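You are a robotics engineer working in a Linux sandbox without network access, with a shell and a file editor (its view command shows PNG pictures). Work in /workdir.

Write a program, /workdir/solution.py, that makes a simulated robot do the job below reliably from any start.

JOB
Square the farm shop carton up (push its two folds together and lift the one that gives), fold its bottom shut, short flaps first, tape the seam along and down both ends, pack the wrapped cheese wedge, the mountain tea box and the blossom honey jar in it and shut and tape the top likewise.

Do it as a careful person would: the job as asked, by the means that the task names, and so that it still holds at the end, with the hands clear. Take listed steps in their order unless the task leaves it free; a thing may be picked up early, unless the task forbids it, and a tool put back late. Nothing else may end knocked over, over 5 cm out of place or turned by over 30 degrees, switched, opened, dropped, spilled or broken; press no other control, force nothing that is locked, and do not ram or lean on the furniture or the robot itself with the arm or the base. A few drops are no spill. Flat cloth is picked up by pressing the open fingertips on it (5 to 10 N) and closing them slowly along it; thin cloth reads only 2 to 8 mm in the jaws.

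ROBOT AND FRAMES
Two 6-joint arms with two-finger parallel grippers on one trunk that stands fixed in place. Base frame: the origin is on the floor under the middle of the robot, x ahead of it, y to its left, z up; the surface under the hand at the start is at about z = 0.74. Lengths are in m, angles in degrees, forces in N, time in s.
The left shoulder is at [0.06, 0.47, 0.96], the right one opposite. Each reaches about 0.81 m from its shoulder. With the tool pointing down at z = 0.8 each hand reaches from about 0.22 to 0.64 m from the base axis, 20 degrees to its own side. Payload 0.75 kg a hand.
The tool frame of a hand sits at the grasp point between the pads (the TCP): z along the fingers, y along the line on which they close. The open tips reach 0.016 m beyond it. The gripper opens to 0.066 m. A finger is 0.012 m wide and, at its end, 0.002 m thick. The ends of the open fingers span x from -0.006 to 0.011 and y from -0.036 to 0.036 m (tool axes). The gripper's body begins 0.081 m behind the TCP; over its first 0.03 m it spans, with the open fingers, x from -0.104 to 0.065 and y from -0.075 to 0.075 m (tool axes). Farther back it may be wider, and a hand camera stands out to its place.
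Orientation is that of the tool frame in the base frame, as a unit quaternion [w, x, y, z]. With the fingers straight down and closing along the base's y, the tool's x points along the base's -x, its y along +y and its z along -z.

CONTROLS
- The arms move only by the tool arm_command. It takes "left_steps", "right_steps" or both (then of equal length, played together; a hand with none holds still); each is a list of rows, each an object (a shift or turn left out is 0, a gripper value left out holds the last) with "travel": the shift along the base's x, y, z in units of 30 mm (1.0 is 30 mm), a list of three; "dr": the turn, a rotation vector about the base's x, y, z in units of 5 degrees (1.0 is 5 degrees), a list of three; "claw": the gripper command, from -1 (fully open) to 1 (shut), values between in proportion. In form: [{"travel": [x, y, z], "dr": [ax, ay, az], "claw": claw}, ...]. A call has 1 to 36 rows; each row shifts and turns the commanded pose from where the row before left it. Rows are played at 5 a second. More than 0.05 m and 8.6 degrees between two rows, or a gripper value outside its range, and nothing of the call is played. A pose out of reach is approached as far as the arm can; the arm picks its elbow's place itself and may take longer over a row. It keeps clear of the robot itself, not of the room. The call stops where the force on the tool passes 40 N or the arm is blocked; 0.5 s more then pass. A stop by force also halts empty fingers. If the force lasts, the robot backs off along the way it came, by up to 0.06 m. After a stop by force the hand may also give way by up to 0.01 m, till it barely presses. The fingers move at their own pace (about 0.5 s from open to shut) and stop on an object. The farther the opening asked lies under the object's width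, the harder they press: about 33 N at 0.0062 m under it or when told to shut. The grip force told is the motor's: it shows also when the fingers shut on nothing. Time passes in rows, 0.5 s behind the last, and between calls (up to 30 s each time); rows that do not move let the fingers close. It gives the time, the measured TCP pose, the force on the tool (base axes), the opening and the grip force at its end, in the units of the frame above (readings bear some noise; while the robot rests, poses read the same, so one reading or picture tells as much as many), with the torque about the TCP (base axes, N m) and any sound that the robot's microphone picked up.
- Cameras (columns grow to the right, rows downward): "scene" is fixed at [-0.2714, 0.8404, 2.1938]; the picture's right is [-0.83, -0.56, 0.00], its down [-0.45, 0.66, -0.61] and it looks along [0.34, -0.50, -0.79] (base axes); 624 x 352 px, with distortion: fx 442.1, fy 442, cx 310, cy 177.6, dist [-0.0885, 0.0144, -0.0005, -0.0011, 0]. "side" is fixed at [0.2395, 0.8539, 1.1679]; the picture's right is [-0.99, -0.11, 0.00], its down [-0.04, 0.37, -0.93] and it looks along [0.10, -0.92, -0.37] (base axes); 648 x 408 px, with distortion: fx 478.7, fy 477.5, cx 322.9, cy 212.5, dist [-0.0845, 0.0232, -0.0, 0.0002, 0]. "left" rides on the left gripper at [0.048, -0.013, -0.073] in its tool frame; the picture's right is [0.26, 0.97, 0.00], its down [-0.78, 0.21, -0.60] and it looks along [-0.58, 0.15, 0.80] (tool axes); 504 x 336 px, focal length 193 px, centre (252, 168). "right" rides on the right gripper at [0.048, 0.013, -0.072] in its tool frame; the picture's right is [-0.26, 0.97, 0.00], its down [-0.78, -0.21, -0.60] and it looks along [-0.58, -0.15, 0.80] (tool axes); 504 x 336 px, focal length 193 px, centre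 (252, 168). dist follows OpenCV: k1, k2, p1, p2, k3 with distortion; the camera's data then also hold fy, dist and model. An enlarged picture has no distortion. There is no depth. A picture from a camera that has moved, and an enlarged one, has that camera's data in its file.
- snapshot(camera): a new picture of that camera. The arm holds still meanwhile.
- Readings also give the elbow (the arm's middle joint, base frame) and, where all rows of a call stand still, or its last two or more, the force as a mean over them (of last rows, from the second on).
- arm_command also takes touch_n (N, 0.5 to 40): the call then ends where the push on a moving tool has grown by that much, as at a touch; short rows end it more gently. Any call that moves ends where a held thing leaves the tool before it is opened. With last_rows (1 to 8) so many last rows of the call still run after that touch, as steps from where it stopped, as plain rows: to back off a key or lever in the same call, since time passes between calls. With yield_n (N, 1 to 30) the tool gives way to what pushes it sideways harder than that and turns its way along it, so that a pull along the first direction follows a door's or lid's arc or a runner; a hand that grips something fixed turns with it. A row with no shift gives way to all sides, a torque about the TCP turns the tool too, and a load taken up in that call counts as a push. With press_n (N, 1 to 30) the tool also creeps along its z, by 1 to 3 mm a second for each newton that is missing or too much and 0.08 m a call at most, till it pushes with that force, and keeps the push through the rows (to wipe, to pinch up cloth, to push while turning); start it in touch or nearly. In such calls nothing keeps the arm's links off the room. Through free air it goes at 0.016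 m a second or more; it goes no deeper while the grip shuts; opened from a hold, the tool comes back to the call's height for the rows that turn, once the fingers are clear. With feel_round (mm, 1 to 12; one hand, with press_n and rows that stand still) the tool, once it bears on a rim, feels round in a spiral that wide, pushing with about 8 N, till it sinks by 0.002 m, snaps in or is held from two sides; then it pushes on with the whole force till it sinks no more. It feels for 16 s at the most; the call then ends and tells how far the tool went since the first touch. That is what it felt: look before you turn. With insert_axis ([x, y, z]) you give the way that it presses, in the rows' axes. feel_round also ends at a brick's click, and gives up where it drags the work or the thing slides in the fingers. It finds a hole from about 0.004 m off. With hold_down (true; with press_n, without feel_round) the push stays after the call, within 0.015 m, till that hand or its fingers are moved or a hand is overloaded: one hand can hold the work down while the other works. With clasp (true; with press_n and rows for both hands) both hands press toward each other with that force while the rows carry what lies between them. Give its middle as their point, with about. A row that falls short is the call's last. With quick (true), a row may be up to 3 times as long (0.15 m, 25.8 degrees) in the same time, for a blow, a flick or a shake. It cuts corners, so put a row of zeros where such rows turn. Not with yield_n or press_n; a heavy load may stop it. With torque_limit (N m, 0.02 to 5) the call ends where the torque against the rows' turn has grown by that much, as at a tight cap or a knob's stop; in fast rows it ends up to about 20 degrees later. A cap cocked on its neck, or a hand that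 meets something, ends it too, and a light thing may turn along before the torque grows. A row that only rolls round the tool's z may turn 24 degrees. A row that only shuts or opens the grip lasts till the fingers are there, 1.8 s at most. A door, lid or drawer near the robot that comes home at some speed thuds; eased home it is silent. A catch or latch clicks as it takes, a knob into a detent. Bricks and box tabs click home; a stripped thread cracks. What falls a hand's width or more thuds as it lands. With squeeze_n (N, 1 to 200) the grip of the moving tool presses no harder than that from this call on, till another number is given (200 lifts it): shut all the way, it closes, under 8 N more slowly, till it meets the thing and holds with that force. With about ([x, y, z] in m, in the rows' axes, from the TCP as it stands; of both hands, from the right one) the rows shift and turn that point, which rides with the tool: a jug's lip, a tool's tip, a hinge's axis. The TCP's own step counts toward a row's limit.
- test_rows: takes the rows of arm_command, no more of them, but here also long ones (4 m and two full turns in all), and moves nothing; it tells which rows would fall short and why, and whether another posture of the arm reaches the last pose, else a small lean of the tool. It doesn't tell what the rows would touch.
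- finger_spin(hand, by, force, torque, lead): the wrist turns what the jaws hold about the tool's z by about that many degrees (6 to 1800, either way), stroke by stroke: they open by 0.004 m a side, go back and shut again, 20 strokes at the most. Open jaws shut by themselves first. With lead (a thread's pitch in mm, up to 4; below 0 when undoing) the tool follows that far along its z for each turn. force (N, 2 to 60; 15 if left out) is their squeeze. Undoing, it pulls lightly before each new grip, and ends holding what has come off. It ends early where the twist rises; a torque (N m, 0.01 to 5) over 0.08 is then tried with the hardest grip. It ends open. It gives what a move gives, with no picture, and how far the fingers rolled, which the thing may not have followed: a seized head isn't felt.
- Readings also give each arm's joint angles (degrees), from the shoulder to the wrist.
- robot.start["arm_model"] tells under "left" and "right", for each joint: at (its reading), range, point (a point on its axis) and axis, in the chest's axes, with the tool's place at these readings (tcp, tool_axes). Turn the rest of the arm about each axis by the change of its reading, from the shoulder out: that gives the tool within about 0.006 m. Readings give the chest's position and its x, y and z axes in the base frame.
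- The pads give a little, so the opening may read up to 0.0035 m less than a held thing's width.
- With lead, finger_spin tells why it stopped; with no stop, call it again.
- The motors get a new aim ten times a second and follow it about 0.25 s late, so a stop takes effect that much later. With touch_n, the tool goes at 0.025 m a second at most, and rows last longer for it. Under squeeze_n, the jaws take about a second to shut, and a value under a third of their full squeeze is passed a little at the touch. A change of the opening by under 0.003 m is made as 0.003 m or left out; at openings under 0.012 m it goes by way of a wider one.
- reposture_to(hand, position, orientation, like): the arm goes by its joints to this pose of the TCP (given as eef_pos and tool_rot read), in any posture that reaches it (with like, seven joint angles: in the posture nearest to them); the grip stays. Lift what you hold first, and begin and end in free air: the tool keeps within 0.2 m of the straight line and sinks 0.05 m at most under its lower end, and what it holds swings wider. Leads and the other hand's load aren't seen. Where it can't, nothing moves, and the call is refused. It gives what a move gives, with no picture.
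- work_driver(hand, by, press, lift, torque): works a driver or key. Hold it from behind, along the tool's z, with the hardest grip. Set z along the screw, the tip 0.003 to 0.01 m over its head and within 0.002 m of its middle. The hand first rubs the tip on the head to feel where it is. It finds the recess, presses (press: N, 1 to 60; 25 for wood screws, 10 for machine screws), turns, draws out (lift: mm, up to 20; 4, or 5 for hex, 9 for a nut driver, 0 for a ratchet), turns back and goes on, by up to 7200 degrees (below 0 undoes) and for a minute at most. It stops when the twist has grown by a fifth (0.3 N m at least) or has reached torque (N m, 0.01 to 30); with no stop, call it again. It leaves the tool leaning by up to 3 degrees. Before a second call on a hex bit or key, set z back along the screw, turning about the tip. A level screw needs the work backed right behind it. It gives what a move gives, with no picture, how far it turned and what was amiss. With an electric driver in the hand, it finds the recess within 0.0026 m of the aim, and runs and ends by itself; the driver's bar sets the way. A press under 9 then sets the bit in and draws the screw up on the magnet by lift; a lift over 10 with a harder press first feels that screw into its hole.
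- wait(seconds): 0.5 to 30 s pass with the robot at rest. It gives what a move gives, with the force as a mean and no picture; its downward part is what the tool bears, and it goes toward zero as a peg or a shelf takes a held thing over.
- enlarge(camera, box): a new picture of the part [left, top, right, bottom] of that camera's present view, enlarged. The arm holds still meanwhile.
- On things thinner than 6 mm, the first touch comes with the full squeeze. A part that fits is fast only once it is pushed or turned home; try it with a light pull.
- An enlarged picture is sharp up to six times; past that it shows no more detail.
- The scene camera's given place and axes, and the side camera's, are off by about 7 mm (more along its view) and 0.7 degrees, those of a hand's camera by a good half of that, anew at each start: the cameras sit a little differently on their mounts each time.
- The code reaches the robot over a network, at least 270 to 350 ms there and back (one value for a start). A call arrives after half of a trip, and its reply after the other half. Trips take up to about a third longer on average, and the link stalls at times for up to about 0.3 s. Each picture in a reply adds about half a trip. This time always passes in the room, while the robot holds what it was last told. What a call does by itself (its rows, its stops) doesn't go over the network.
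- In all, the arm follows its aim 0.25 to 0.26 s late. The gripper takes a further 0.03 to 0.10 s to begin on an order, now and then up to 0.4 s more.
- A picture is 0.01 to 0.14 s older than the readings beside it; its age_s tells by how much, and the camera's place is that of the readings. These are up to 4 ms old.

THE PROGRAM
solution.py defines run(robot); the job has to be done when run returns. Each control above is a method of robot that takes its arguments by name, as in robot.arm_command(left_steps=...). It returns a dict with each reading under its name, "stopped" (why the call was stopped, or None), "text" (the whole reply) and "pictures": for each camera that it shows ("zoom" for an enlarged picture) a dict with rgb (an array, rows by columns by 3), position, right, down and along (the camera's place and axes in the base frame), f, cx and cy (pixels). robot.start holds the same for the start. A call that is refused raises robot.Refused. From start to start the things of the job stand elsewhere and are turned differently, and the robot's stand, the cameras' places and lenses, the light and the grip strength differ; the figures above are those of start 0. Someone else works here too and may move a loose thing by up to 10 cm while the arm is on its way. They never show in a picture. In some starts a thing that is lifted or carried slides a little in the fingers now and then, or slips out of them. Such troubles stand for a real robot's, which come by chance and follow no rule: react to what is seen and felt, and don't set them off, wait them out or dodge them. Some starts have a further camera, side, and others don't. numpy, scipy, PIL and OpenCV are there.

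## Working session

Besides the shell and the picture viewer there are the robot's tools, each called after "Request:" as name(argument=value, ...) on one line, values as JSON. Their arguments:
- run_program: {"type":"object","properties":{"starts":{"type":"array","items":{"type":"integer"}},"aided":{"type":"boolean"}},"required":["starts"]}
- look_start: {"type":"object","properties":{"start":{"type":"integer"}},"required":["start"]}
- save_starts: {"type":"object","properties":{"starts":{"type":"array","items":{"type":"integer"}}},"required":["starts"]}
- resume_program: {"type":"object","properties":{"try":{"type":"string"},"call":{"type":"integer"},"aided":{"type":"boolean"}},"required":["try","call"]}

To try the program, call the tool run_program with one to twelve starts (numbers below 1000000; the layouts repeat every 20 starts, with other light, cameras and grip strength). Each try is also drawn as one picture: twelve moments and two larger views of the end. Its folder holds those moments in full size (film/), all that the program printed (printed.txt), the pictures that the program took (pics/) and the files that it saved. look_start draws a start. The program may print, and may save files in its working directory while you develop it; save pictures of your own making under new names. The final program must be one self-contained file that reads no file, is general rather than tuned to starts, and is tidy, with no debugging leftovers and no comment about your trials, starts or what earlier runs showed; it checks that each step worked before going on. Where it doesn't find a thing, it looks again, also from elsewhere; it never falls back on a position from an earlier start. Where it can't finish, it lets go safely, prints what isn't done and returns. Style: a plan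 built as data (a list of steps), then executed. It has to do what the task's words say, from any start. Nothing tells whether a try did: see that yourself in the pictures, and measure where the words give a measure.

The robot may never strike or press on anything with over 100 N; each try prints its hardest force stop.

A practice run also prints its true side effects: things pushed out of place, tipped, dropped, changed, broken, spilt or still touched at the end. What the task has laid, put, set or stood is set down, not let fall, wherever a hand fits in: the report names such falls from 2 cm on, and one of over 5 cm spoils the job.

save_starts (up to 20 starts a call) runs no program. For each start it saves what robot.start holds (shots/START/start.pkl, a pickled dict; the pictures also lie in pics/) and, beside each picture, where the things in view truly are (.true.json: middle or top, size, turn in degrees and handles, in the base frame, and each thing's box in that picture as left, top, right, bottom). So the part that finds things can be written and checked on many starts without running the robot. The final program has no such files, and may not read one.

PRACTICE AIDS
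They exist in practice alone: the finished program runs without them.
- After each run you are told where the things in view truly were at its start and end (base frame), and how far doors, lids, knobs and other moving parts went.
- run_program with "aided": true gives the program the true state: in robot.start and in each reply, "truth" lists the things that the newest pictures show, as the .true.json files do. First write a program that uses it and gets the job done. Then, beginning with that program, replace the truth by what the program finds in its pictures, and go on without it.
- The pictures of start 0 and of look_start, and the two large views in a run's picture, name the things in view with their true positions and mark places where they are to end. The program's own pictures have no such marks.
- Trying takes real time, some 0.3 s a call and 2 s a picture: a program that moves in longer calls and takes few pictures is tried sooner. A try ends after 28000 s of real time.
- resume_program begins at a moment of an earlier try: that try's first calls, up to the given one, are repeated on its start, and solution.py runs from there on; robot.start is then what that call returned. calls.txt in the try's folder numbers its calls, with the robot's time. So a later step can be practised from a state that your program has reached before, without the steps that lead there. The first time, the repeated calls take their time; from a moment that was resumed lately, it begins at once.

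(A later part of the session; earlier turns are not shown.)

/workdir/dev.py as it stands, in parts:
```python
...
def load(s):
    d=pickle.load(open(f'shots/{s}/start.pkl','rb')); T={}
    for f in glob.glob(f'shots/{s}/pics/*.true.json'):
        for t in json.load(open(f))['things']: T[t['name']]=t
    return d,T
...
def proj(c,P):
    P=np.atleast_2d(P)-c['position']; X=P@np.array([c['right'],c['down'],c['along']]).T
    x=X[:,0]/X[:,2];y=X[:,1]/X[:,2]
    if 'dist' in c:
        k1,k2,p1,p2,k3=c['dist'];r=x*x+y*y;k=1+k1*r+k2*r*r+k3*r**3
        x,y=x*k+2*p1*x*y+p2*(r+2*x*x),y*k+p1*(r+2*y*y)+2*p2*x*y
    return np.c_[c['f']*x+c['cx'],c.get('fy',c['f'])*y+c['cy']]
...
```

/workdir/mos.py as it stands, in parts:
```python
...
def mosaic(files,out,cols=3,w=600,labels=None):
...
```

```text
truly, parts that move: farm shop carton left wall turns from 90 (shut) to 0 (open) degrees: 2 at the start, 2 to 2 on the way, 2 at the end; farm shop carton left bottom flap turns from 90 (shut) to 0 (open) degrees: 0 at the start, 0 to 0 on the way, 0 at the end; farm shop carton front bottom flap turns from 90 (shut) to 0 (open) degrees: 0 at the start, 0 to 0 on the way, 0 at the end; farm shop carton left top flap turns from 90 (shut) to 0 (open) degrees: 0 at the start, 0 to 0 on the way, 0 at the end; farm shop carton front top flap turns from 90 (shut) to 0 (open) degrees: 0 at the start, 0 to 0 on the way, 0 at the end; farm shop carton back wall turns from 90 (shut) to 0 (open) degrees: 178 at the start, 178 to 178 on the way, 178 at the end; farm shop carton back bottom flap turns from 90 (shut) to 0 (open) degrees: 0 at the start, 0 to 0 on the way, 0 at the end; farm shop carton back top flap turns from 90 (shut) to 0 (open) degrees: 0 at the start, 0 to 0 on the way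, 0 at the end
calls 95 clock 265.1

start 6: the program ran to its end; ended at 274 s after 94 calls; force stops 0; side effects: none; picture: runs/048_start6/film.png
truly, at the start (base frame, m): farm shop carton middle [0.48, -0.076, 0.742], turned -110.0 degrees; wrapped cheese wedge middle [0.348, 0.385, 0.76], turned 157.0 degrees; farm shop carton inside top [0.439, -0.061, 0.818], turned -110.0 degrees; mountain tea box middle [0.502, 0.229, 0.76], turned 86.0 degrees; blossom honey jar middle [0.304, 0.189, 0.771], turned 35.0 degrees; farm shop carton front bottom flap middle [0.397, -0.046, 0.742], turned to 0.0 degrees (shut 90.0, open 0.0); farm shop carton left bottom flap middle [0.413, -0.014, 0.748], turned to 0.0 degrees (shut 90.0, open 0.0); farm shop carton back bottom flap middle [0.346, -0.187, 0.751], turned to 0.0 degrees (shut 90.0, open 0.0); farm shop carton left wall middle [0.492, -0.043, 0.748], turned to 2.0 degrees (shut 90.0, open 0.0); farm shop carton right bottom flap middle [0.338, -0.221, 0.744], turned to -0.0 degrees (shut 90.0, open 0.0); farm shop carton back wall middle [0.429, -0.217, 0.751], turned to 178.0 degrees (shut 90.0, open 0.0); farm shop carton right wall middle [0.417, -0.25, 0.744], turned to 2.0 degrees (shut 90.0, open 0.0); farm shop carton left top flap middle [0.572, -0.072, 0.748], turned to 0.0 degrees (shut 90.0, open 0.0); farm shop carton front top flap middle [0.564, -0.106, 0.742], turned to 0.0 degrees (shut 90.0, open 0.0); farm shop carton back top flap middle [0.513, -0.247, 0.751], turned to 0.0 degrees (shut 90.0, open 0.0); red tape gun middle [0.346, -0.431, 0.769], turned 15.0 degrees
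truly, at the end (base frame, m): farm shop carton middle [0.48, -0.076, 0.742], turned -110.0 degrees; wrapped cheese wedge middle [0.348, 0.385, 0.76], turned 157.0 degrees; farm shop carton inside top [0.439, -0.061, 0.818], turned -110.0 degrees; mountain tea box middle [0.502, 0.229, 0.76], turned 86.0 degrees; blossom honey jar middle [0.304, 0.189, 0.771], turned 35.0 degrees; red tape gun middle [0.346, -0.431, 0.769], turned 15.0 degrees; farm shop carton right bottom flap middle [0.338, -0.221, 0.744], turned to -0.0 degrees (shut 90.0, open 0.0); farm shop carton right wall middle [0.417, -0.25, 0.744], turned to 2.0 degrees (shut 90.0, open 0.0); farm shop carton back bottom flap middle [0.346, -0.187, 0.751], turned to 0.0 degrees (shut 90.0, open 0.0); farm shop carton back wall middle [0.429, -0.217, 0.751], turned to 178.0 degrees (shut 90.0, open 0.0)
truly, parts that move: farm shop carton front bottom flap turns from 90 (shut) to 0 (open) degrees: 0 at the start, 0 to 0 on the way, 0 at the end; farm shop carton left bottom flap turns from 90 (shut) to 0 (open) degrees: 0 at the start, 0 to 0 on the way, 0 at the end; farm shop carton back bottom flap turns from 90 (shut) to 0 (open) degrees: 0 at the start, 0 to 0 on the way, 0 at the end; farm shop carton left wall turns from 90 (shut) to 0 (open) degrees: 2 at the start, 2 to 2 on the way, 2 at the end; farm shop carton right bottom flap turns from 90 (shut) to 0 (open) degrees: -0 at the start, -0 to -0 on the way, -0 at the end; farm shop carton back wall turns from 90 (shut) to 0 (open) degrees: 178 at the start, 178 to 178 on the way, 178 at the end; farm shop carton right wall turns from 90 (shut) to 0 (open) degrees: 2 at the start, 2 to 2 on the way, 2 at the end; farm shop carton left top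 flap turns from 90 (shut) to 0 (open) degrees: 0 at the start, 0 to 0 on the way, 0 at the end
calls 94 clock 273.9

start 7: the program crashed; ended at 239 s after 77 calls; force stops 0; side effects: none; picture: runs/048_start7/film.png
truly, at the start (base frame, m): farm shop carton middle [0.375, -0.125, 0.742], turned -90.0 degrees; wrapped cheese wedge middle [0.433, 0.128, 0.76], turned 156.0 degrees; farm shop carton inside top [0.33, -0.125, 0.818], turned -90.0 degrees; mountain tea box middle [0.33, 0.269, 0.76], turned 179.0 degrees; blossom honey jar middle [0.332, 0.026, 0.771], turned 93.0 degrees; farm shop carton left bottom flap middle [0.29, -0.09, 0.748], turned to 0.0 degrees (shut 90.0, open 0.0); farm shop carton front bottom flap middle [0.286, -0.125, 0.742], turned to 0.0 degrees (shut 90.0, open 0.0); farm shop carton left wall middle [0.375, -0.09, 0.748], turned to 2.0 degrees (shut 90.0, open 0.0); farm shop carton back bottom flap middle [0.286, -0.275, 0.751], turned to 0.0 degrees (shut 90.0, open 0.0); farm shop carton back wall middle [0.375, -0.275, 0.751], turned to 178.0 degrees (shut 90.0, open 0.0); farm shop carton right bottom flap middle [0.29, -0.31, 0.744], turned to -0.0 degrees (shut 90.0, open 0.0); farm shop carton right wall middle [0.375, -0.31, 0.744], turned to 2.0 degrees (shut 90.0, open 0.0); farm shop carton left top flap middle [0.46, -0.09, 0.748], turned to 0.0 degrees (shut 90.0, open 0.0); farm shop carton front top flap middle [0.464, -0.125, 0.742], turned to 0.0 degrees (shut 90.0, open 0.0); farm shop carton back top flap middle [0.464, -0.275, 0.751], turned to 0.0 degrees (shut 90.0, open 0.0); farm shop carton right top flap middle [0.46, -0.31, 0.744], turned to -0.0 degrees (shut 90.0,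 open 0.0)
truly, at the end (base frame, m): farm shop carton middle [0.375, -0.125, 0.742], turned -90.0 degrees; wrapped cheese wedge middle [0.433, 0.128, 0.76], turned 156.0 degrees; farm shop carton inside top [0.33, -0.125, 0.818], turned -90.0 degrees; mountain tea box middle [0.33, 0.269, 0.76], turned 179.0 degrees; blossom honey jar middle [0.332, 0.026, 0.771], turned 93.0 degrees; farm shop carton left bottom flap middle [0.29, -0.09, 0.748], turned to 0.0 degrees (shut 90.0, open 0.0); farm shop carton front bottom flap middle [0.286, -0.125, 0.742], turned to 0.0 degrees (shut 90.0, open 0.0); red tape gun middle [0.394, -0.536, 0.769], turned 10.0 degrees; farm shop carton right bottom flap middle [0.29, -0.31, 0.744], turned to -0.0 degrees (shut 90.0, open 0.0); farm shop carton back bottom flap middle [0.286, -0.275, 0.751], turned to 0.0 degrees (shut 90.0, open 0.0); farm shop carton right wall middle [0.375, -0.31, 0.744], turned to 2.0 degrees (shut 90.0, open 0.0); farm shop carton back wall middle [0.375, -0.275, 0.751], turned to 178.0 degrees (shut 90.0, open 0.0); farm shop carton left wall middle [0.375, -0.09, 0.748], turned to 2.0 degrees (shut 90.0, open 0.0); farm shop carton right top flap middle [0.46, -0.31, 0.744], turned to -0.0 degrees (shut 90.0, open 0.0); farm shop carton back top flap middle [0.464, -0.275, 0.751], turned to 0.0 degrees (shut 90.0, open 0.0); farm shop carton left top flap middle [0.46, -0.09, 0.748], turned to 0.0 degrees (shut 90.0, open 0.0)
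truly, parts that move: farm shop carton left bottom flap turns from 90 (shut) to 0 (open) degrees: 0 at the start, 0 to 0 on the way, 0 at the end; farm shop carton front bottom flap turns from 90 (shut) to 0 (open) degrees: 0 at the start, 0 to 0 on the way, 0 at the end; farm shop carton left wall turns from 90 (shut) to 0 (open) degrees: 2 at the start, 2 to 2 on the way, 2 at the end; farm shop carton back bottom flap turns from 90 (shut) to 0 (open) degrees: 0 at the start, 0 to 0 on the way, 0 at the end; farm shop carton back wall turns from 90 (shut) to 0 (open) degrees: 178 at the start, 178 to 178 on the way, 178 at the end; farm shop carton right bottom flap turns from 90 (shut) to 0 (open) degrees: -0 at the start, -0 to -0 on the way, -0 at the end; farm shop carton right wall turns from 90 (shut) to 0 (open) degrees: 2 at the start, 2 to 2 on the way, 2 at the end; farm shop carton left top flap turns from 90 (shut) to 0 (open) degrees: 0 at the start, 0 to 0 on the way, 0 at the end
EXC
Traceback (most recent call last):
  File "solution.py", line 473, in run
    print('calls', SPY.n, 'clock', SPY.last['clock'])
                                   ~~~~~~~~^^^^^^^^^
KeyError: 'clock'

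start 8: the program ran to its end; ended at 290 s after 98 calls; force stops 0; side effects: none; picture: runs/048_start8/film.png
truly, at the start (base frame, m): farm shop carton middle [0.356, -0.258, 0.742], turned -128.0 degrees; wrapped cheese wedge middle [0.397, 0.005, 0.76], turned 82.0 degrees; farm shop carton inside top [0.321, -0.231, 0.818], turned -128.0 degrees; mountain tea box middle [0.523, 0.071, 0.76], turned -74.0 degrees; blossom honey jar middle [0.296, -0.066, 0.771], turned 18.0 degrees; farm shop carton back wall middle [0.264, -0.376, 0.751], turned to 178.0 degrees (shut 90.0, open 0.0); farm shop carton back top flap middle [0.334, -0.431, 0.751], turned to 0.0 degrees (shut 90.0, open 0.0); farm shop carton back bottom flap middle [0.194, -0.322, 0.751], turned to 0.0 degrees (shut 90.0, open 0.0); farm shop carton left bottom flap middle [0.311, -0.178, 0.748], turned to 0.0 degrees (shut 90.0, open 0.0); farm shop carton left wall middle [0.378, -0.23, 0.748], turned to 2.0 degrees (shut 90.0, open 0.0); farm shop carton front top flap middle [0.426, -0.313, 0.742], turned to 0.0 degrees (shut 90.0, open 0.0); farm shop carton front bottom flap middle [0.286, -0.203, 0.742], turned to 0.0 degrees (shut 90.0, open 0.0); farm shop carton left top flap middle [0.445, -0.282, 0.748], turned to 0.0 degrees (shut 90.0, open 0.0); leaflet middle [0.647, -0.309, 0.873], turned -101.0 degrees
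truly, at the end (base frame, m): farm shop carton middle [0.356, -0.258, 0.742], turned -128.0 degrees; wrapped cheese wedge middle [0.397, 0.005, 0.76], turned 82.0 degrees; farm shop carton inside top [0.321, -0.231, 0.818], turned -128.0 degrees; mountain tea box middle [0.523, 0.071, 0.76], turned -74.0 degrees; blossom honey jar middle [0.296, -0.066, 0.771], turned 18.0 degrees; farm shop carton back top flap middle [0.334, -0.431, 0.751], turned to 0.0 degrees (shut 90.0, open 0.0); farm shop carton back wall middle [0.264, -0.376, 0.751], turned to 178.0 degrees (shut 90.0, open 0.0); farm shop carton front top flap middle [0.426, -0.313, 0.742], turned to 0.0 degrees (shut 90.0, open 0.0); farm shop carton back bottom flap middle [0.194, -0.322, 0.751], turned to 0.0 degrees (shut 90.0, open 0.0); farm shop carton left top flap middle [0.445, -0.282, 0.748], turned to 0.0 degrees (shut 90.0, open 0.0); farm shop carton left wall middle [0.378, -0.23, 0.748], turned to 2.0 degrees (shut 90.0, open 0.0); red tape gun middle [0.465, -0.659, 0.769], turned -6.0 degrees; farm shop carton front bottom flap middle [0.286, -0.203, 0.742], turned to 0.0 degrees (shut 90.0, open 0.0); farm shop carton left bottom flap middle [0.311, -0.178, 0.748], turned to 0.0 degrees (shut 90.0, open 0.0); leaflet middle [0.647, -0.309, 0.873], turned -101.0 degrees
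truly, parts that move: farm shop carton back wall turns from 90 (shut) to 0 (open) degrees: 178 at the start, 178 to 178 on the way, 178 at the end; farm shop carton back top flap turns from 90 (shut) to 0 (open) degrees: 0 at the start, 0 to 0 on the way, 0 at the end; farm shop carton back bottom flap turns from 90 (shut) to 0 (open) degrees: 0 at the start, 0 to 0 on the way, 0 at the end; farm shop carton left bottom flap turns from 90 (shut) to 0 (open) degrees: 0 at the start, 0 to 0 on the way, 0 at the end; farm shop carton left wall turns from 90 (shut) to 0 (open) degrees: 2 at the start, 2 to 2 on the way, 2 at the end; farm shop carton front top flap turns from 90 (shut) to 0 (open) degrees: 0 at the start, 0 to 0 on the way, 0 at the end; farm shop carton front bottom flap turns from 90 (shut) to 0 (open) degrees: 0 at the start, 0 to 0 on the way, 0 at the end; farm shop carton left top flap turns from 90 (shut) to 0 (open) degrees: 0 at the start, 0 to 0 on the way, 0 at the end
calls 98 clock 290.0

start 9: the program ran to its end; ended at 303 s after 97 calls; force stops 0; side effects: none; picture: runs/048_start9/film.png
truly, at the start (base frame, m): farm shop carton middle [0.325, -0.175, 0.742], turned -90.0 degrees; wrapped cheese wedge middle [0.387, 0.155, 0.76], turned 7.0 degrees; farm shop carton inside top [0.28, -0.175, 0.818], turned -90.0 degrees; mountain tea box middle [0.395, 0.008, 0.76], turned 12.0 degrees; blossom honey jar middle [0.53, 0.058, 0.771], turned -175.0 degrees; farm shop carton back top flap middle [0.414, -0.325, 0.751], turned to 0.0 degrees (shut 90.0, open 0.0); farm shop carton back wall middle [0.325, -0.325, 0.751], turned to 178.0 degrees (shut 90.0, open 0.0); leaflet middle [0.679, -0.25, 0.873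], turned -90.0 degrees; farm shop carton front top flap middle [0.414, -0.175, 0.742], turned to 0.0 degrees (shut 90.0, open 0.0); farm shop carton left top flap middle [0.41, -0.14, 0.748], turned to 0.0 degrees (shut 90.0, open 0.0); farm shop carton left wall middle [0.325, -0.14, 0.748], turned to 2.0 degrees (shut 90.0, open 0.0); farm shop carton back bottom flap middle [0.236, -0.325, 0.751], turned to 0.0 degrees (shut 90.0, open 0.0); red tape gun middle [0.344, -0.586, 0.769], turned 10.0 degrees; farm shop carton left bottom flap middle [0.24, -0.14, 0.748], turned to 0.0 degrees (shut 90.0, open 0.0); farm shop carton front bottom flap middle [0.236, -0.175, 0.742], turned to 0.0 degrees (shut 90.0, open 0.0)
truly, at the end (base frame, m): farm shop carton middle [0.325, -0.175, 0.742], turned -90.0 degrees; wrapped cheese wedge middle [0.387, 0.155, 0.76], turned 7.0 degrees; farm shop carton inside top [0.28, -0.175, 0.818], turned -90.0 degrees; mountain tea box middle [0.395, 0.008, 0.76], turned 12.0 degrees; blossom honey jar middle [0.53, 0.058, 0.771], turned -175.0 degrees; farm shop carton back wall middle [0.325, -0.325, 0.751], turned to 178.0 degrees (shut 90.0, open 0.0); farm shop carton back bottom flap middle [0.236, -0.325, 0.751], turned to 0.0 degrees (shut 90.0, open 0.0); red tape gun middle [0.344, -0.586, 0.769], turned 10.0 degrees; farm shop carton back top flap middle [0.414, -0.325, 0.751], turned to 0.0 degrees (shut 90.0, open 0.0); farm shop carton front bottom flap middle [0.236, -0.175, 0.742], turned to 0.0 degrees (shut 90.0, open 0.0); farm shop carton front top flap middle [0.414, -0.175, 0.742], turned to 0.0 degrees (shut 90.0, open 0.0); farm shop carton left wall middle [0.325, -0.14, 0.748], turned to 2.0 degrees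 (shut 90.0, open 0.0); farm shop carton left bottom flap middle [0.24, -0.14, 0.748], turned to 0.0 degrees (shut 90.0, open 0.0); farm shop carton left top flap middle [0.41, -0.14, 0.748], turned to 0.0 degrees (shut 90.0, open 0.0)
truly, parts that move: farm shop carton back top flap turns from 90 (shut) to 0 (open) degrees: 0 at the start, 0 to 0 on the way, 0 at the end; farm shop carton back wall turns from 90 (shut) to 0 (open) degrees: 178 at the start, 178 to 178 on the way, 178 at the end; farm shop carton front top flap turns from 90 (shut) to 0 (open) degrees: 0 at the start, 0 to 0 on the way, 0 at the end; farm shop carton left top flap turns from 90 (shut) to 0 (open) degrees: 0 at the start, 0 to 0 on the way, 0 at the end; farm shop carton left wall turns from 90 (shut) to 0 (open) degrees: 2 at the start, 2 to 2 on the way, 2 at the end; farm shop carton back bottom flap turns from 90 (shut) to 0 (open) degrees: 0 at the start, 0 to 0 on the way, 0 at the end; farm shop carton left bottom flap turns from 90 (shut) to 0 (open) degrees: 0 at the start, 0 to 0 on the way, 0 at the end; farm shop carton front bottom flap turns from 90 (shut) to 0 (open) degrees: 0 at the start, 0 to 0 on the way, 0 at the end
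calls 97 clock 302.9

start 10: the program ran to its end; ended at 287 s after 95 calls; force stops 0; side effects: none; picture: runs/048_start10/film.png
truly, at the start (base frame, m): farm shop carton middle [0.375, -0.125, 0.742], turned -90.0 degrees; wrapped cheese wedge middle [0.377, 0.276, 0.76], turned -153.0 degrees; farm shop carton inside top [0.33, -0.125, 0.818], turned -90.0 degrees; mountain tea box middle [0.527, 0.107, 0.76], turned -171.0 degrees; blossom honey jar middle [0.384, 0.109, 0.771], turned -175.0 degrees; farm shop carton left bottom flap middle [0.29, -0.09, 0.748], turned to 0.0 degrees (shut 90.0, open 0.0); farm shop carton left wall middle [0.375, -0.09, 0.748], turned to 2.0 degrees (shut 90.0, open 0.0); farm shop carton front bottom flap middle [0.286, -0.125, 0.742], turned to 0.0 degrees (shut 90.0, open 0.0); farm shop carton left top flap middle [0.46, -0.09, 0.748], turned to 0.0 degrees (shut 90.0, open 0.0); farm shop carton front top flap middle [0.464, -0.125, 0.742], turned to 0.0 degrees (shut 90.0, open 0.0); farm shop carton back bottom flap middle [0.286, -0.275, 0.751], turned to 0.0 degrees (shut 90.0, open 0.0); farm shop carton back wall middle [0.375, -0.275, 0.751], turned to 178.0 degrees (shut 90.0, open 0.0); farm shop carton right bottom flap middle [0.29, -0.31, 0.744], turned to -0.0 degrees (shut 90.0, open 0.0); farm shop carton right wall middle [0.375, -0.31, 0.744], turned to 2.0 degrees (shut 90.0, open 0.0); farm shop carton back top flap middle [0.464, -0.275, 0.751], turned to 0.0 degrees (shut 90.0, open 0.0); farm shop carton right top flap middle [0.46, -0.31, 0.744], turned to -0.0 degrees (shut 90.0, open 0.0)
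truly, at the end (base frame, m): farm shop carton middle [0.375, -0.125, 0.742], turned -90.0 degrees; wrapped cheese wedge middle [0.377, 0.276, 0.76], turned -153.0 degrees; farm shop carton inside top [0.33, -0.125, 0.818], turned -90.0 degrees; mountain tea box middle [0.527, 0.107, 0.76], turned -171.0 degrees; blossom honey jar middle [0.384, 0.109, 0.771], turned -175.0 degrees; farm shop carton right bottom flap middle [0.29, -0.31, 0.744], turned to -0.0 degrees (shut 90.0, open 0.0); red tape gun middle [0.394, -0.536, 0.769], turned 10.0 degrees; farm shop carton back bottom flap middle [0.286, -0.275, 0.751], turned to 0.0 degrees (shut 90.0, open 0.0); farm shop carton right wall middle [0.375, -0.31, 0.744], turned to 2.0 degrees (shut 90.0, open 0.0); farm shop carton back wall middle [0.375, -0.275, 0.751], turned to 178.0 degrees (shut 90.0, open 0.0); farm shop carton right top flap middle [0.46, -0.31, 0.744], turned to -0.0 degrees (shut 90.0, open 0.0); farm shop carton back top flap middle [0.464, -0.275, 0.751], turned to 0.0 degrees (shut 90.0, open 0.0); farm shop carton front bottom flap middle [0.286, -0.125, 0.742], turned to 0.0 degrees (shut 90.0, open 0.0)
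truly, parts that move: farm shop carton left bottom flap turns from 90 (shut) to 0 (open) degrees: 0 at the start, 0 to 0 on the way, 0 at the end; farm shop carton left wall turns from 90 (shut) to 0 (open) degrees: 2 at the start, 2 to 2 on the way, 2 at the end; farm shop carton front bottom flap turns from 90 (shut) to 0 (open) degrees: 0 at the start, 0 to 0 on the way, 0 at the end; farm shop carton left top flap turns from 90 (shut) to 0 (open) degrees: 0 at the start, 0 to 0 on the way, 0 at the end; farm shop carton front top flap turns from 90 (shut) to 0 (open) degrees: 0 at the start, 0 to 0 on the way, 0 at the end; farm shop carton back bottom flap turns from 90 (shut) to 0 (open) degrees: 0 at the start, 0 to 0 on the way, 0 at the end; farm shop carton back wall turns from 90 (shut) to 0 (open) degrees: 178 at the start, 178 to 178 on the way, 178 at the end; farm shop carton right bottom flap turns from 90 (shut) to 0 (open) degrees: -0 at the start, -0 to -0 on the way, -0 at the end
calls 95 clock 287.0

start 11: the program ran to its end; ended at 303 s after 97 calls; force stops 0; side effects: none; picture: runs/048_start11/film.png
truly, at the start (base frame, m): farm shop carton middle [0.333, -0.182, 0.742], turned -89.0 degrees; wrapped cheese wedge middle [0.319, 0.059, 0.76], turned 24.0 degrees; farm shop carton inside top [0.288, -0.182, 0.818], turned -89.0 degrees; mountain tea box middle [0.519, 0.161, 0.76], turned -149.0 degrees; blossom honey jar middle [0.445, 0.037, 0.771], turned 46.0 degrees; farm shop carton back top flap middle [0.423, -0.331, 0.751], turned to 0.0 degrees (shut 90.0, open 0.0); farm shop carton back wall middle [0.334, -0.332, 0.751], turned to 178.0 degrees (shut 90.0, open 0.0); farm shop carton back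 bottom flap middle [0.245, -0.333, 0.751], turned to 0.0 degrees (shut 90.0, open 0.0); farm shop carton front top flap middle [0.422, -0.181, 0.742], turned to 0.0 degrees (shut 90.0, open 0.0); farm shop carton left top flap middle [0.417, -0.146, 0.748], turned to 0.0 degrees (shut 90.0, open 0.0); farm shop carton left wall middle [0.332, -0.147, 0.748], turned to 2.0 degrees (shut 90.0, open 0.0); farm shop carton front bottom flap middle [0.244, -0.183, 0.742], turned to 0.0 degrees (shut 90.0, open 0.0); farm shop carton left bottom flap middle [0.247, -0.147, 0.748], turned to 0.0 degrees (shut 90.0, open 0.0); leaflet middle [0.749, -0.212, 0.873], turned -107.0 degrees; red tape gun middle [0.574, -0.607, 0.769], turned 18.0 degrees
truly, at the end (base frame, m): farm shop carton middle [0.333, -0.182, 0.742], turned -89.0 degrees; wrapped cheese wedge middle [0.319, 0.059, 0.76], turned 24.0 degrees; farm shop carton inside top [0.288, -0.182, 0.818], turned -89.0 degrees; mountain tea box middle [0.519, 0.161, 0.76], turned -149.0 degrees; blossom honey jar middle [0.445, 0.037, 0.771], turned 46.0 degrees; farm shop carton back wall middle [0.334, -0.332, 0.751], turned to 178.0 degrees (shut 90.0, open 0.0); farm shop carton back bottom flap middle [0.245, -0.333, 0.751], turned to 0.0 degrees (shut 90.0, open 0.0); farm shop carton back top flap middle [0.423, -0.331, 0.751], turned to 0.0 degrees (shut 90.0, open 0.0); farm shop carton front bottom flap middle [0.244, -0.183, 0.742], turned to 0.0 degrees (shut 90.0, open 0.0); farm shop carton front top flap middle [0.422, -0.181, 0.742], turned to 0.0 degrees (shut 90.0, open 0.0); farm shop carton left wall middle [0.332, -0.147, 0.748], turned to 2.0 degrees (shut 90.0, open 0.0); farm shop carton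 left bottom flap middle [0.247, -0.147, 0.748], turned to 0.0 degrees (shut 90.0, open 0.0); farm shop carton left top flap middle [0.417, -0.146, 0.748], turned to 0.0 degrees (shut 90.0, open 0.0)
truly, parts that move: farm shop carton back top flap turns from 90 (shut) to 0 (open) degrees: 0 at the start, 0 to 0 on the way, 0 at the end; farm shop carton back wall turns from 90 (shut) to 0 (open) degrees: 178 at the start, 178 to 178 on the way, 178 at the end; farm shop carton back bottom flap turns from 90 (shut) to 0 (open) degrees: 0 at the start, 0 to 0 on the way, 0 at the end; farm shop carton front top flap turns from 90 (shut) to 0 (open) degrees: 0 at the start, 0 to 0 on the way, 0 at the end; farm shop carton left top flap turns from 90 (shut) to 0 (open) degrees: 0 at the start, 0 to 0 on the way, 0 at the end; farm shop carton left wall turns from 90 (shut) to 0 (open) degrees: 2 at the start, 2 to 2 on the way, 2 at the end; farm shop carton front bottom flap turns from 90 (shut) to 0 (open) degrees: 0 at the start, 0 to 0 on the way, 0 at the end; farm shop carton left bottom flap turns from 90 (shut) to 0 (open) degrees: 0 at the start, 0 to 0 on the way, 0 at the end
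calls 97 clock 302.5
```

```bash
cd /workdir; grep -v '^ c' runs/048_start7/log.txt | tail -12; grep -h TEXT runs/048_start*/log.txt | head; cat > vd.py <<'E'
import pickle,cv2,numpy as np,glob
def views(run):
    out=[]
    with open(glob.glob(f'runs/{run}')[0]+'/views.pkl','rb') as f:
        while True:
            try: r=pickle.load(f)
            except EOFError: break
            r['pic']['rgb']=cv2.imdecode(np.frombuffer(r['png'],np.uint8),1); out.append(r)
    return out
E
python3 -c "
from vd import *; from mos import mosaic
V=views('048_start8'); print(V[0]['pic'].keys(), V[0]['pic']['position'],V[0]['pic']['right'])
mosaic([v['pic']['rgb'][:,:,::-1].copy() for v in V[2:]],'v/a.png',7,270,[v['side'][0]+v['tag'][:8] for v in V[2:]])"
```

```text
    rig.travel({side: pose}); rig.look(side)
    ~~~~~~~~~~^^^^^^^^^^^^^^
  File "solution.py", line 355, in travel
    self.move(*ways, targets, step=0.04, swing=8, rest=2, free=free)
    ~~~~~~~~~^^^^^^^^^^^^^^^^^^^^^^^^^^^^^^^^^^^^^^^^^^^^^^^^^^^^^^^
  File "solution.py", line 429, in _logged_move
    try: return _move(self, *ways, **k)
                ~~~~~^^^^^^^^^^^^^^^^^^
  File "solution.py", line 321, in move
    raise Failed("a move leads out of the arms' reach")
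<run_path>.Failed: a move leads out of the arms' reach

dict_keys(['position', 'right', 'down', 'along', 'f', 'cx', 'cy', 'age_s', 'rgb']) [0.3032 0.0134 1.0603] [-0.2525  0.9674  0.0175]
```

View /workdir/v/a.png

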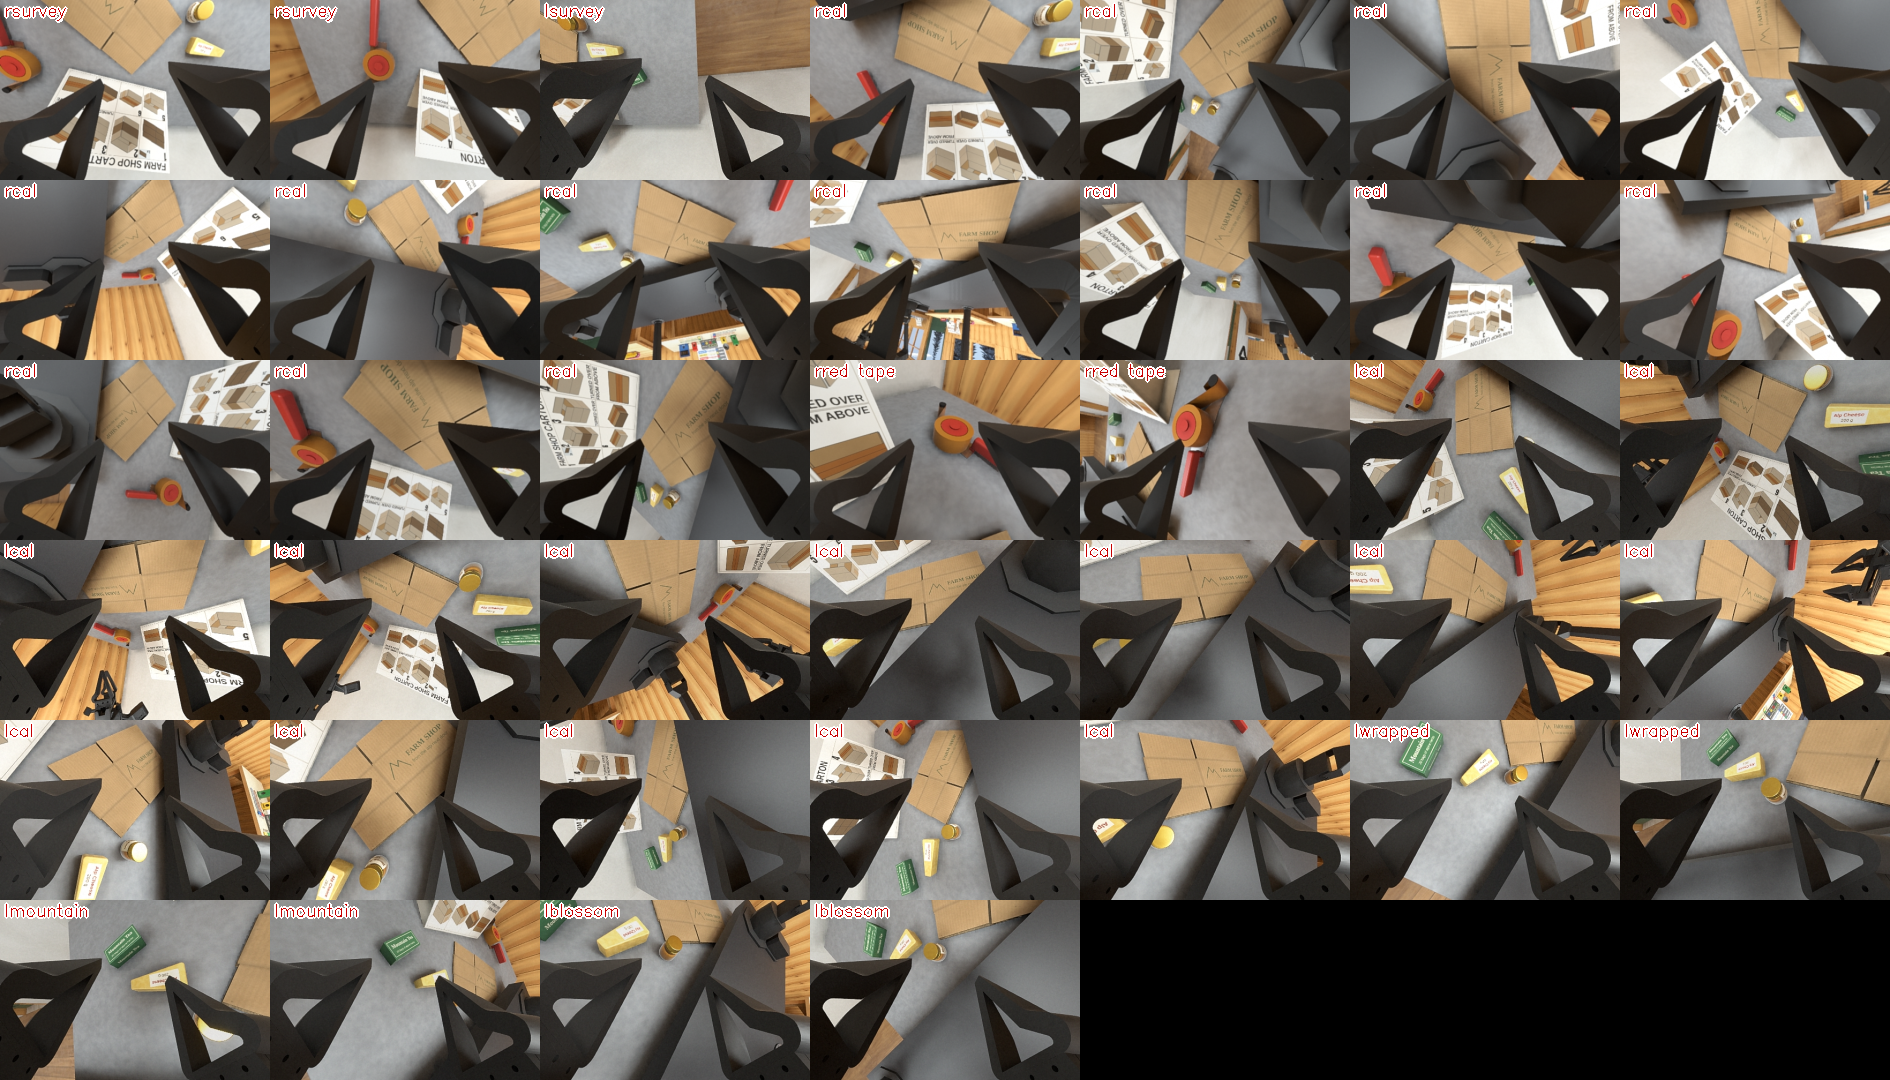

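```bash
cd /workdir; python3 -c "
from vd import *; from mos import mosaic; from dev import proj
ims=[];L=[]
for name in ('blossom honey jar','wrapped cheese wedge'):
  for s in range(12):
    V=views('048_start%d'%s)
    for v in V:
        if v['tag']==name and name in v['truth']:
            t=v['truth'][name]; b=t.get('box')
            if b is None: continue
            u=(b[0]+b[2])//2; w=(b[1]+b[3])//2; r=36 if 'jar' in name else 56
            im=cv2.copyMakeBorder(v['pic']['rgb'],r,r,r,r,0)[w:w+2*r,u:u+2*r,::-1].copy(); ims.append(im); L.append(str(s))
mosaic(ims,'v/a.png',11,170,L)"
```

```text
Traceback (most recent call last):
  File "<string>", line 13, in <module>
    mosaic(ims,'v/a.png',11,170,L)
    ~~~~~~^^^^^^^^^^^^^^^^^^^^^^^^
  File "/workdir/mos.py", line 16, in mosaic
    cv2.imwrite(out,np.vstack(rows))
                    ~~~~~~~~~^^^^^^
ValueError: need at least one array to concatenate
```

View /workdir/v/a.png

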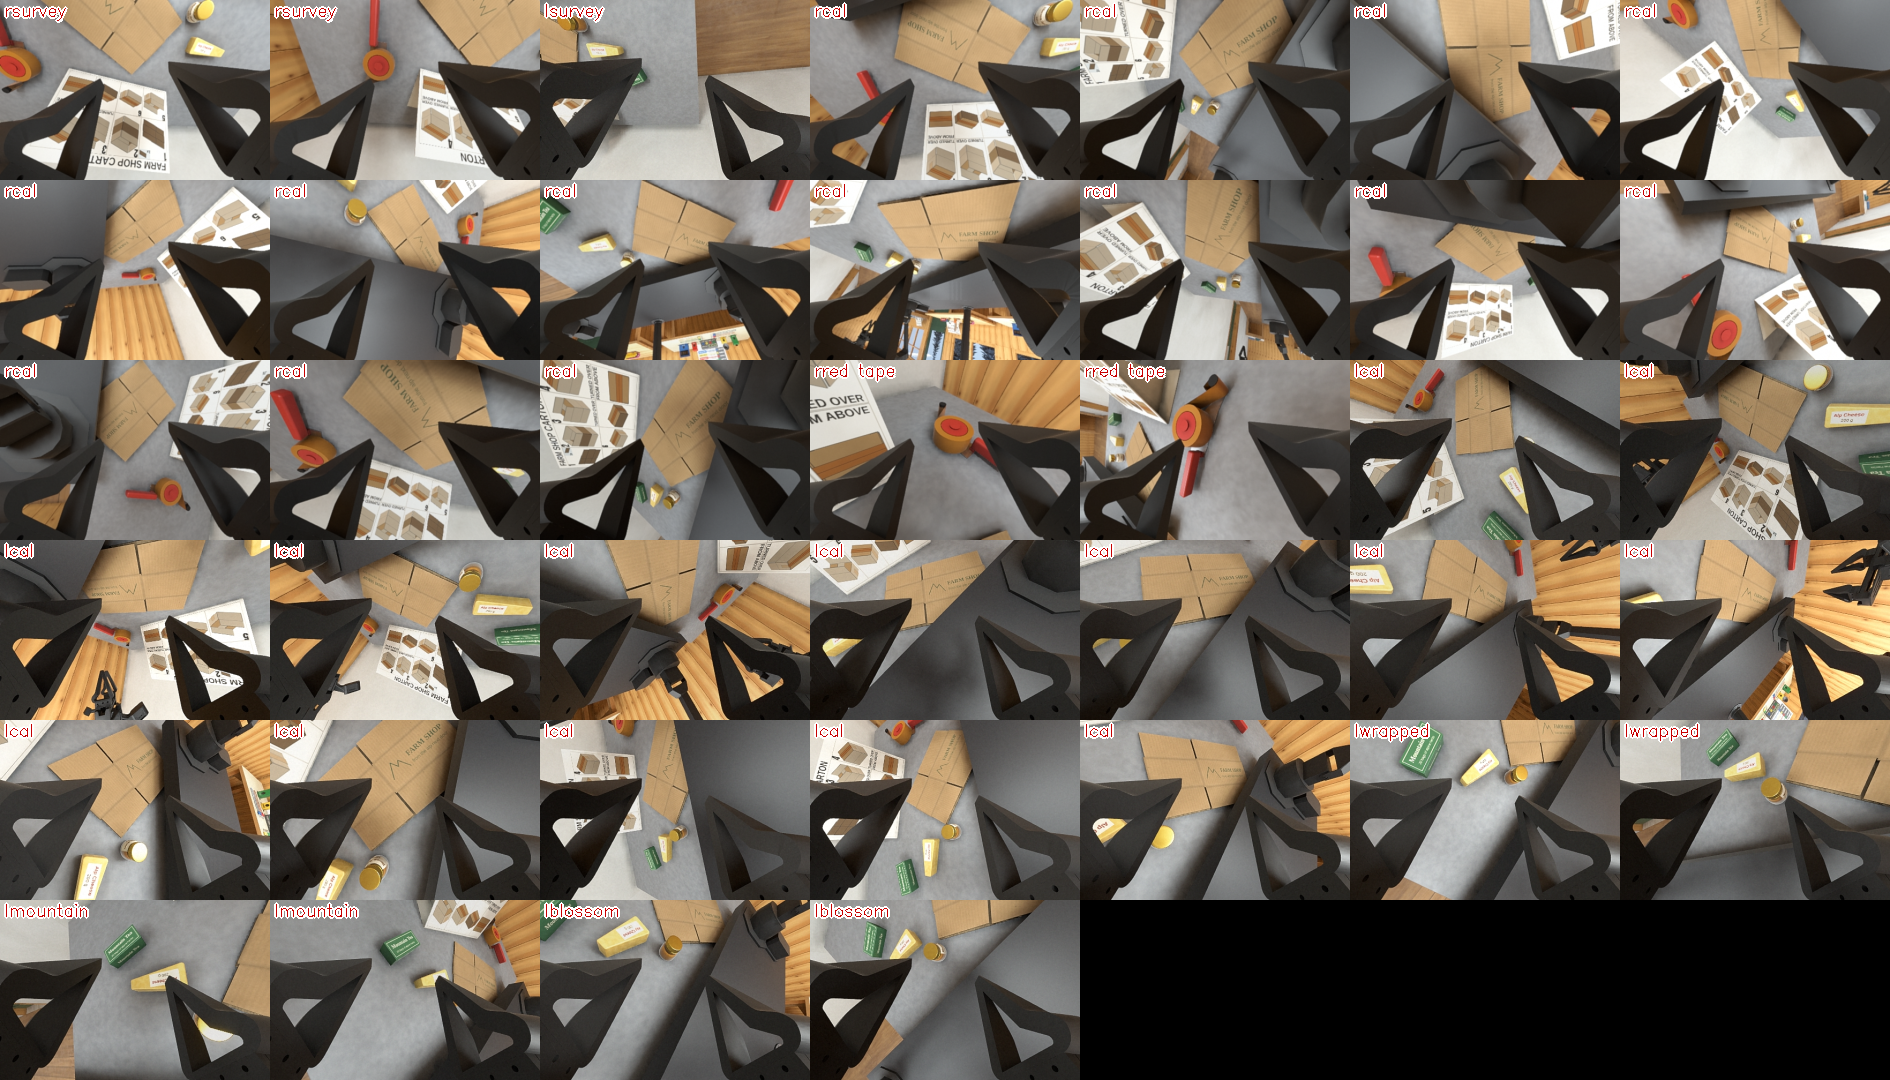

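```bash
cd /workdir; python3 -c "
from vd import *; from mos import mosaic; from dev import proj
ims=[];L=[]
for name in ('blossom honey jar','wrapped cheese wedge'):
  for s in range(12):
    V=views('048_start%d'%s)
    for v in V:
        if v['tag']==name and name in v['truth']:
            t=v['truth'][name]; p={k:np.array(x) for k,x in v['pic'].items()}; u,w=proj(p,t['centre'])[0].astype(int); r=52 if 'jar' in name else 70
            im=cv2.copyMakeBorder(v['pic']['rgb'],r,r,r,r,0)[w:w+2*r,u:u+2*r,::-1].copy(); ims.append(im); L.append(str(s))
mosaic(ims,'v/a.png',11,150,L)" && echo ok
```

```text
ok
```

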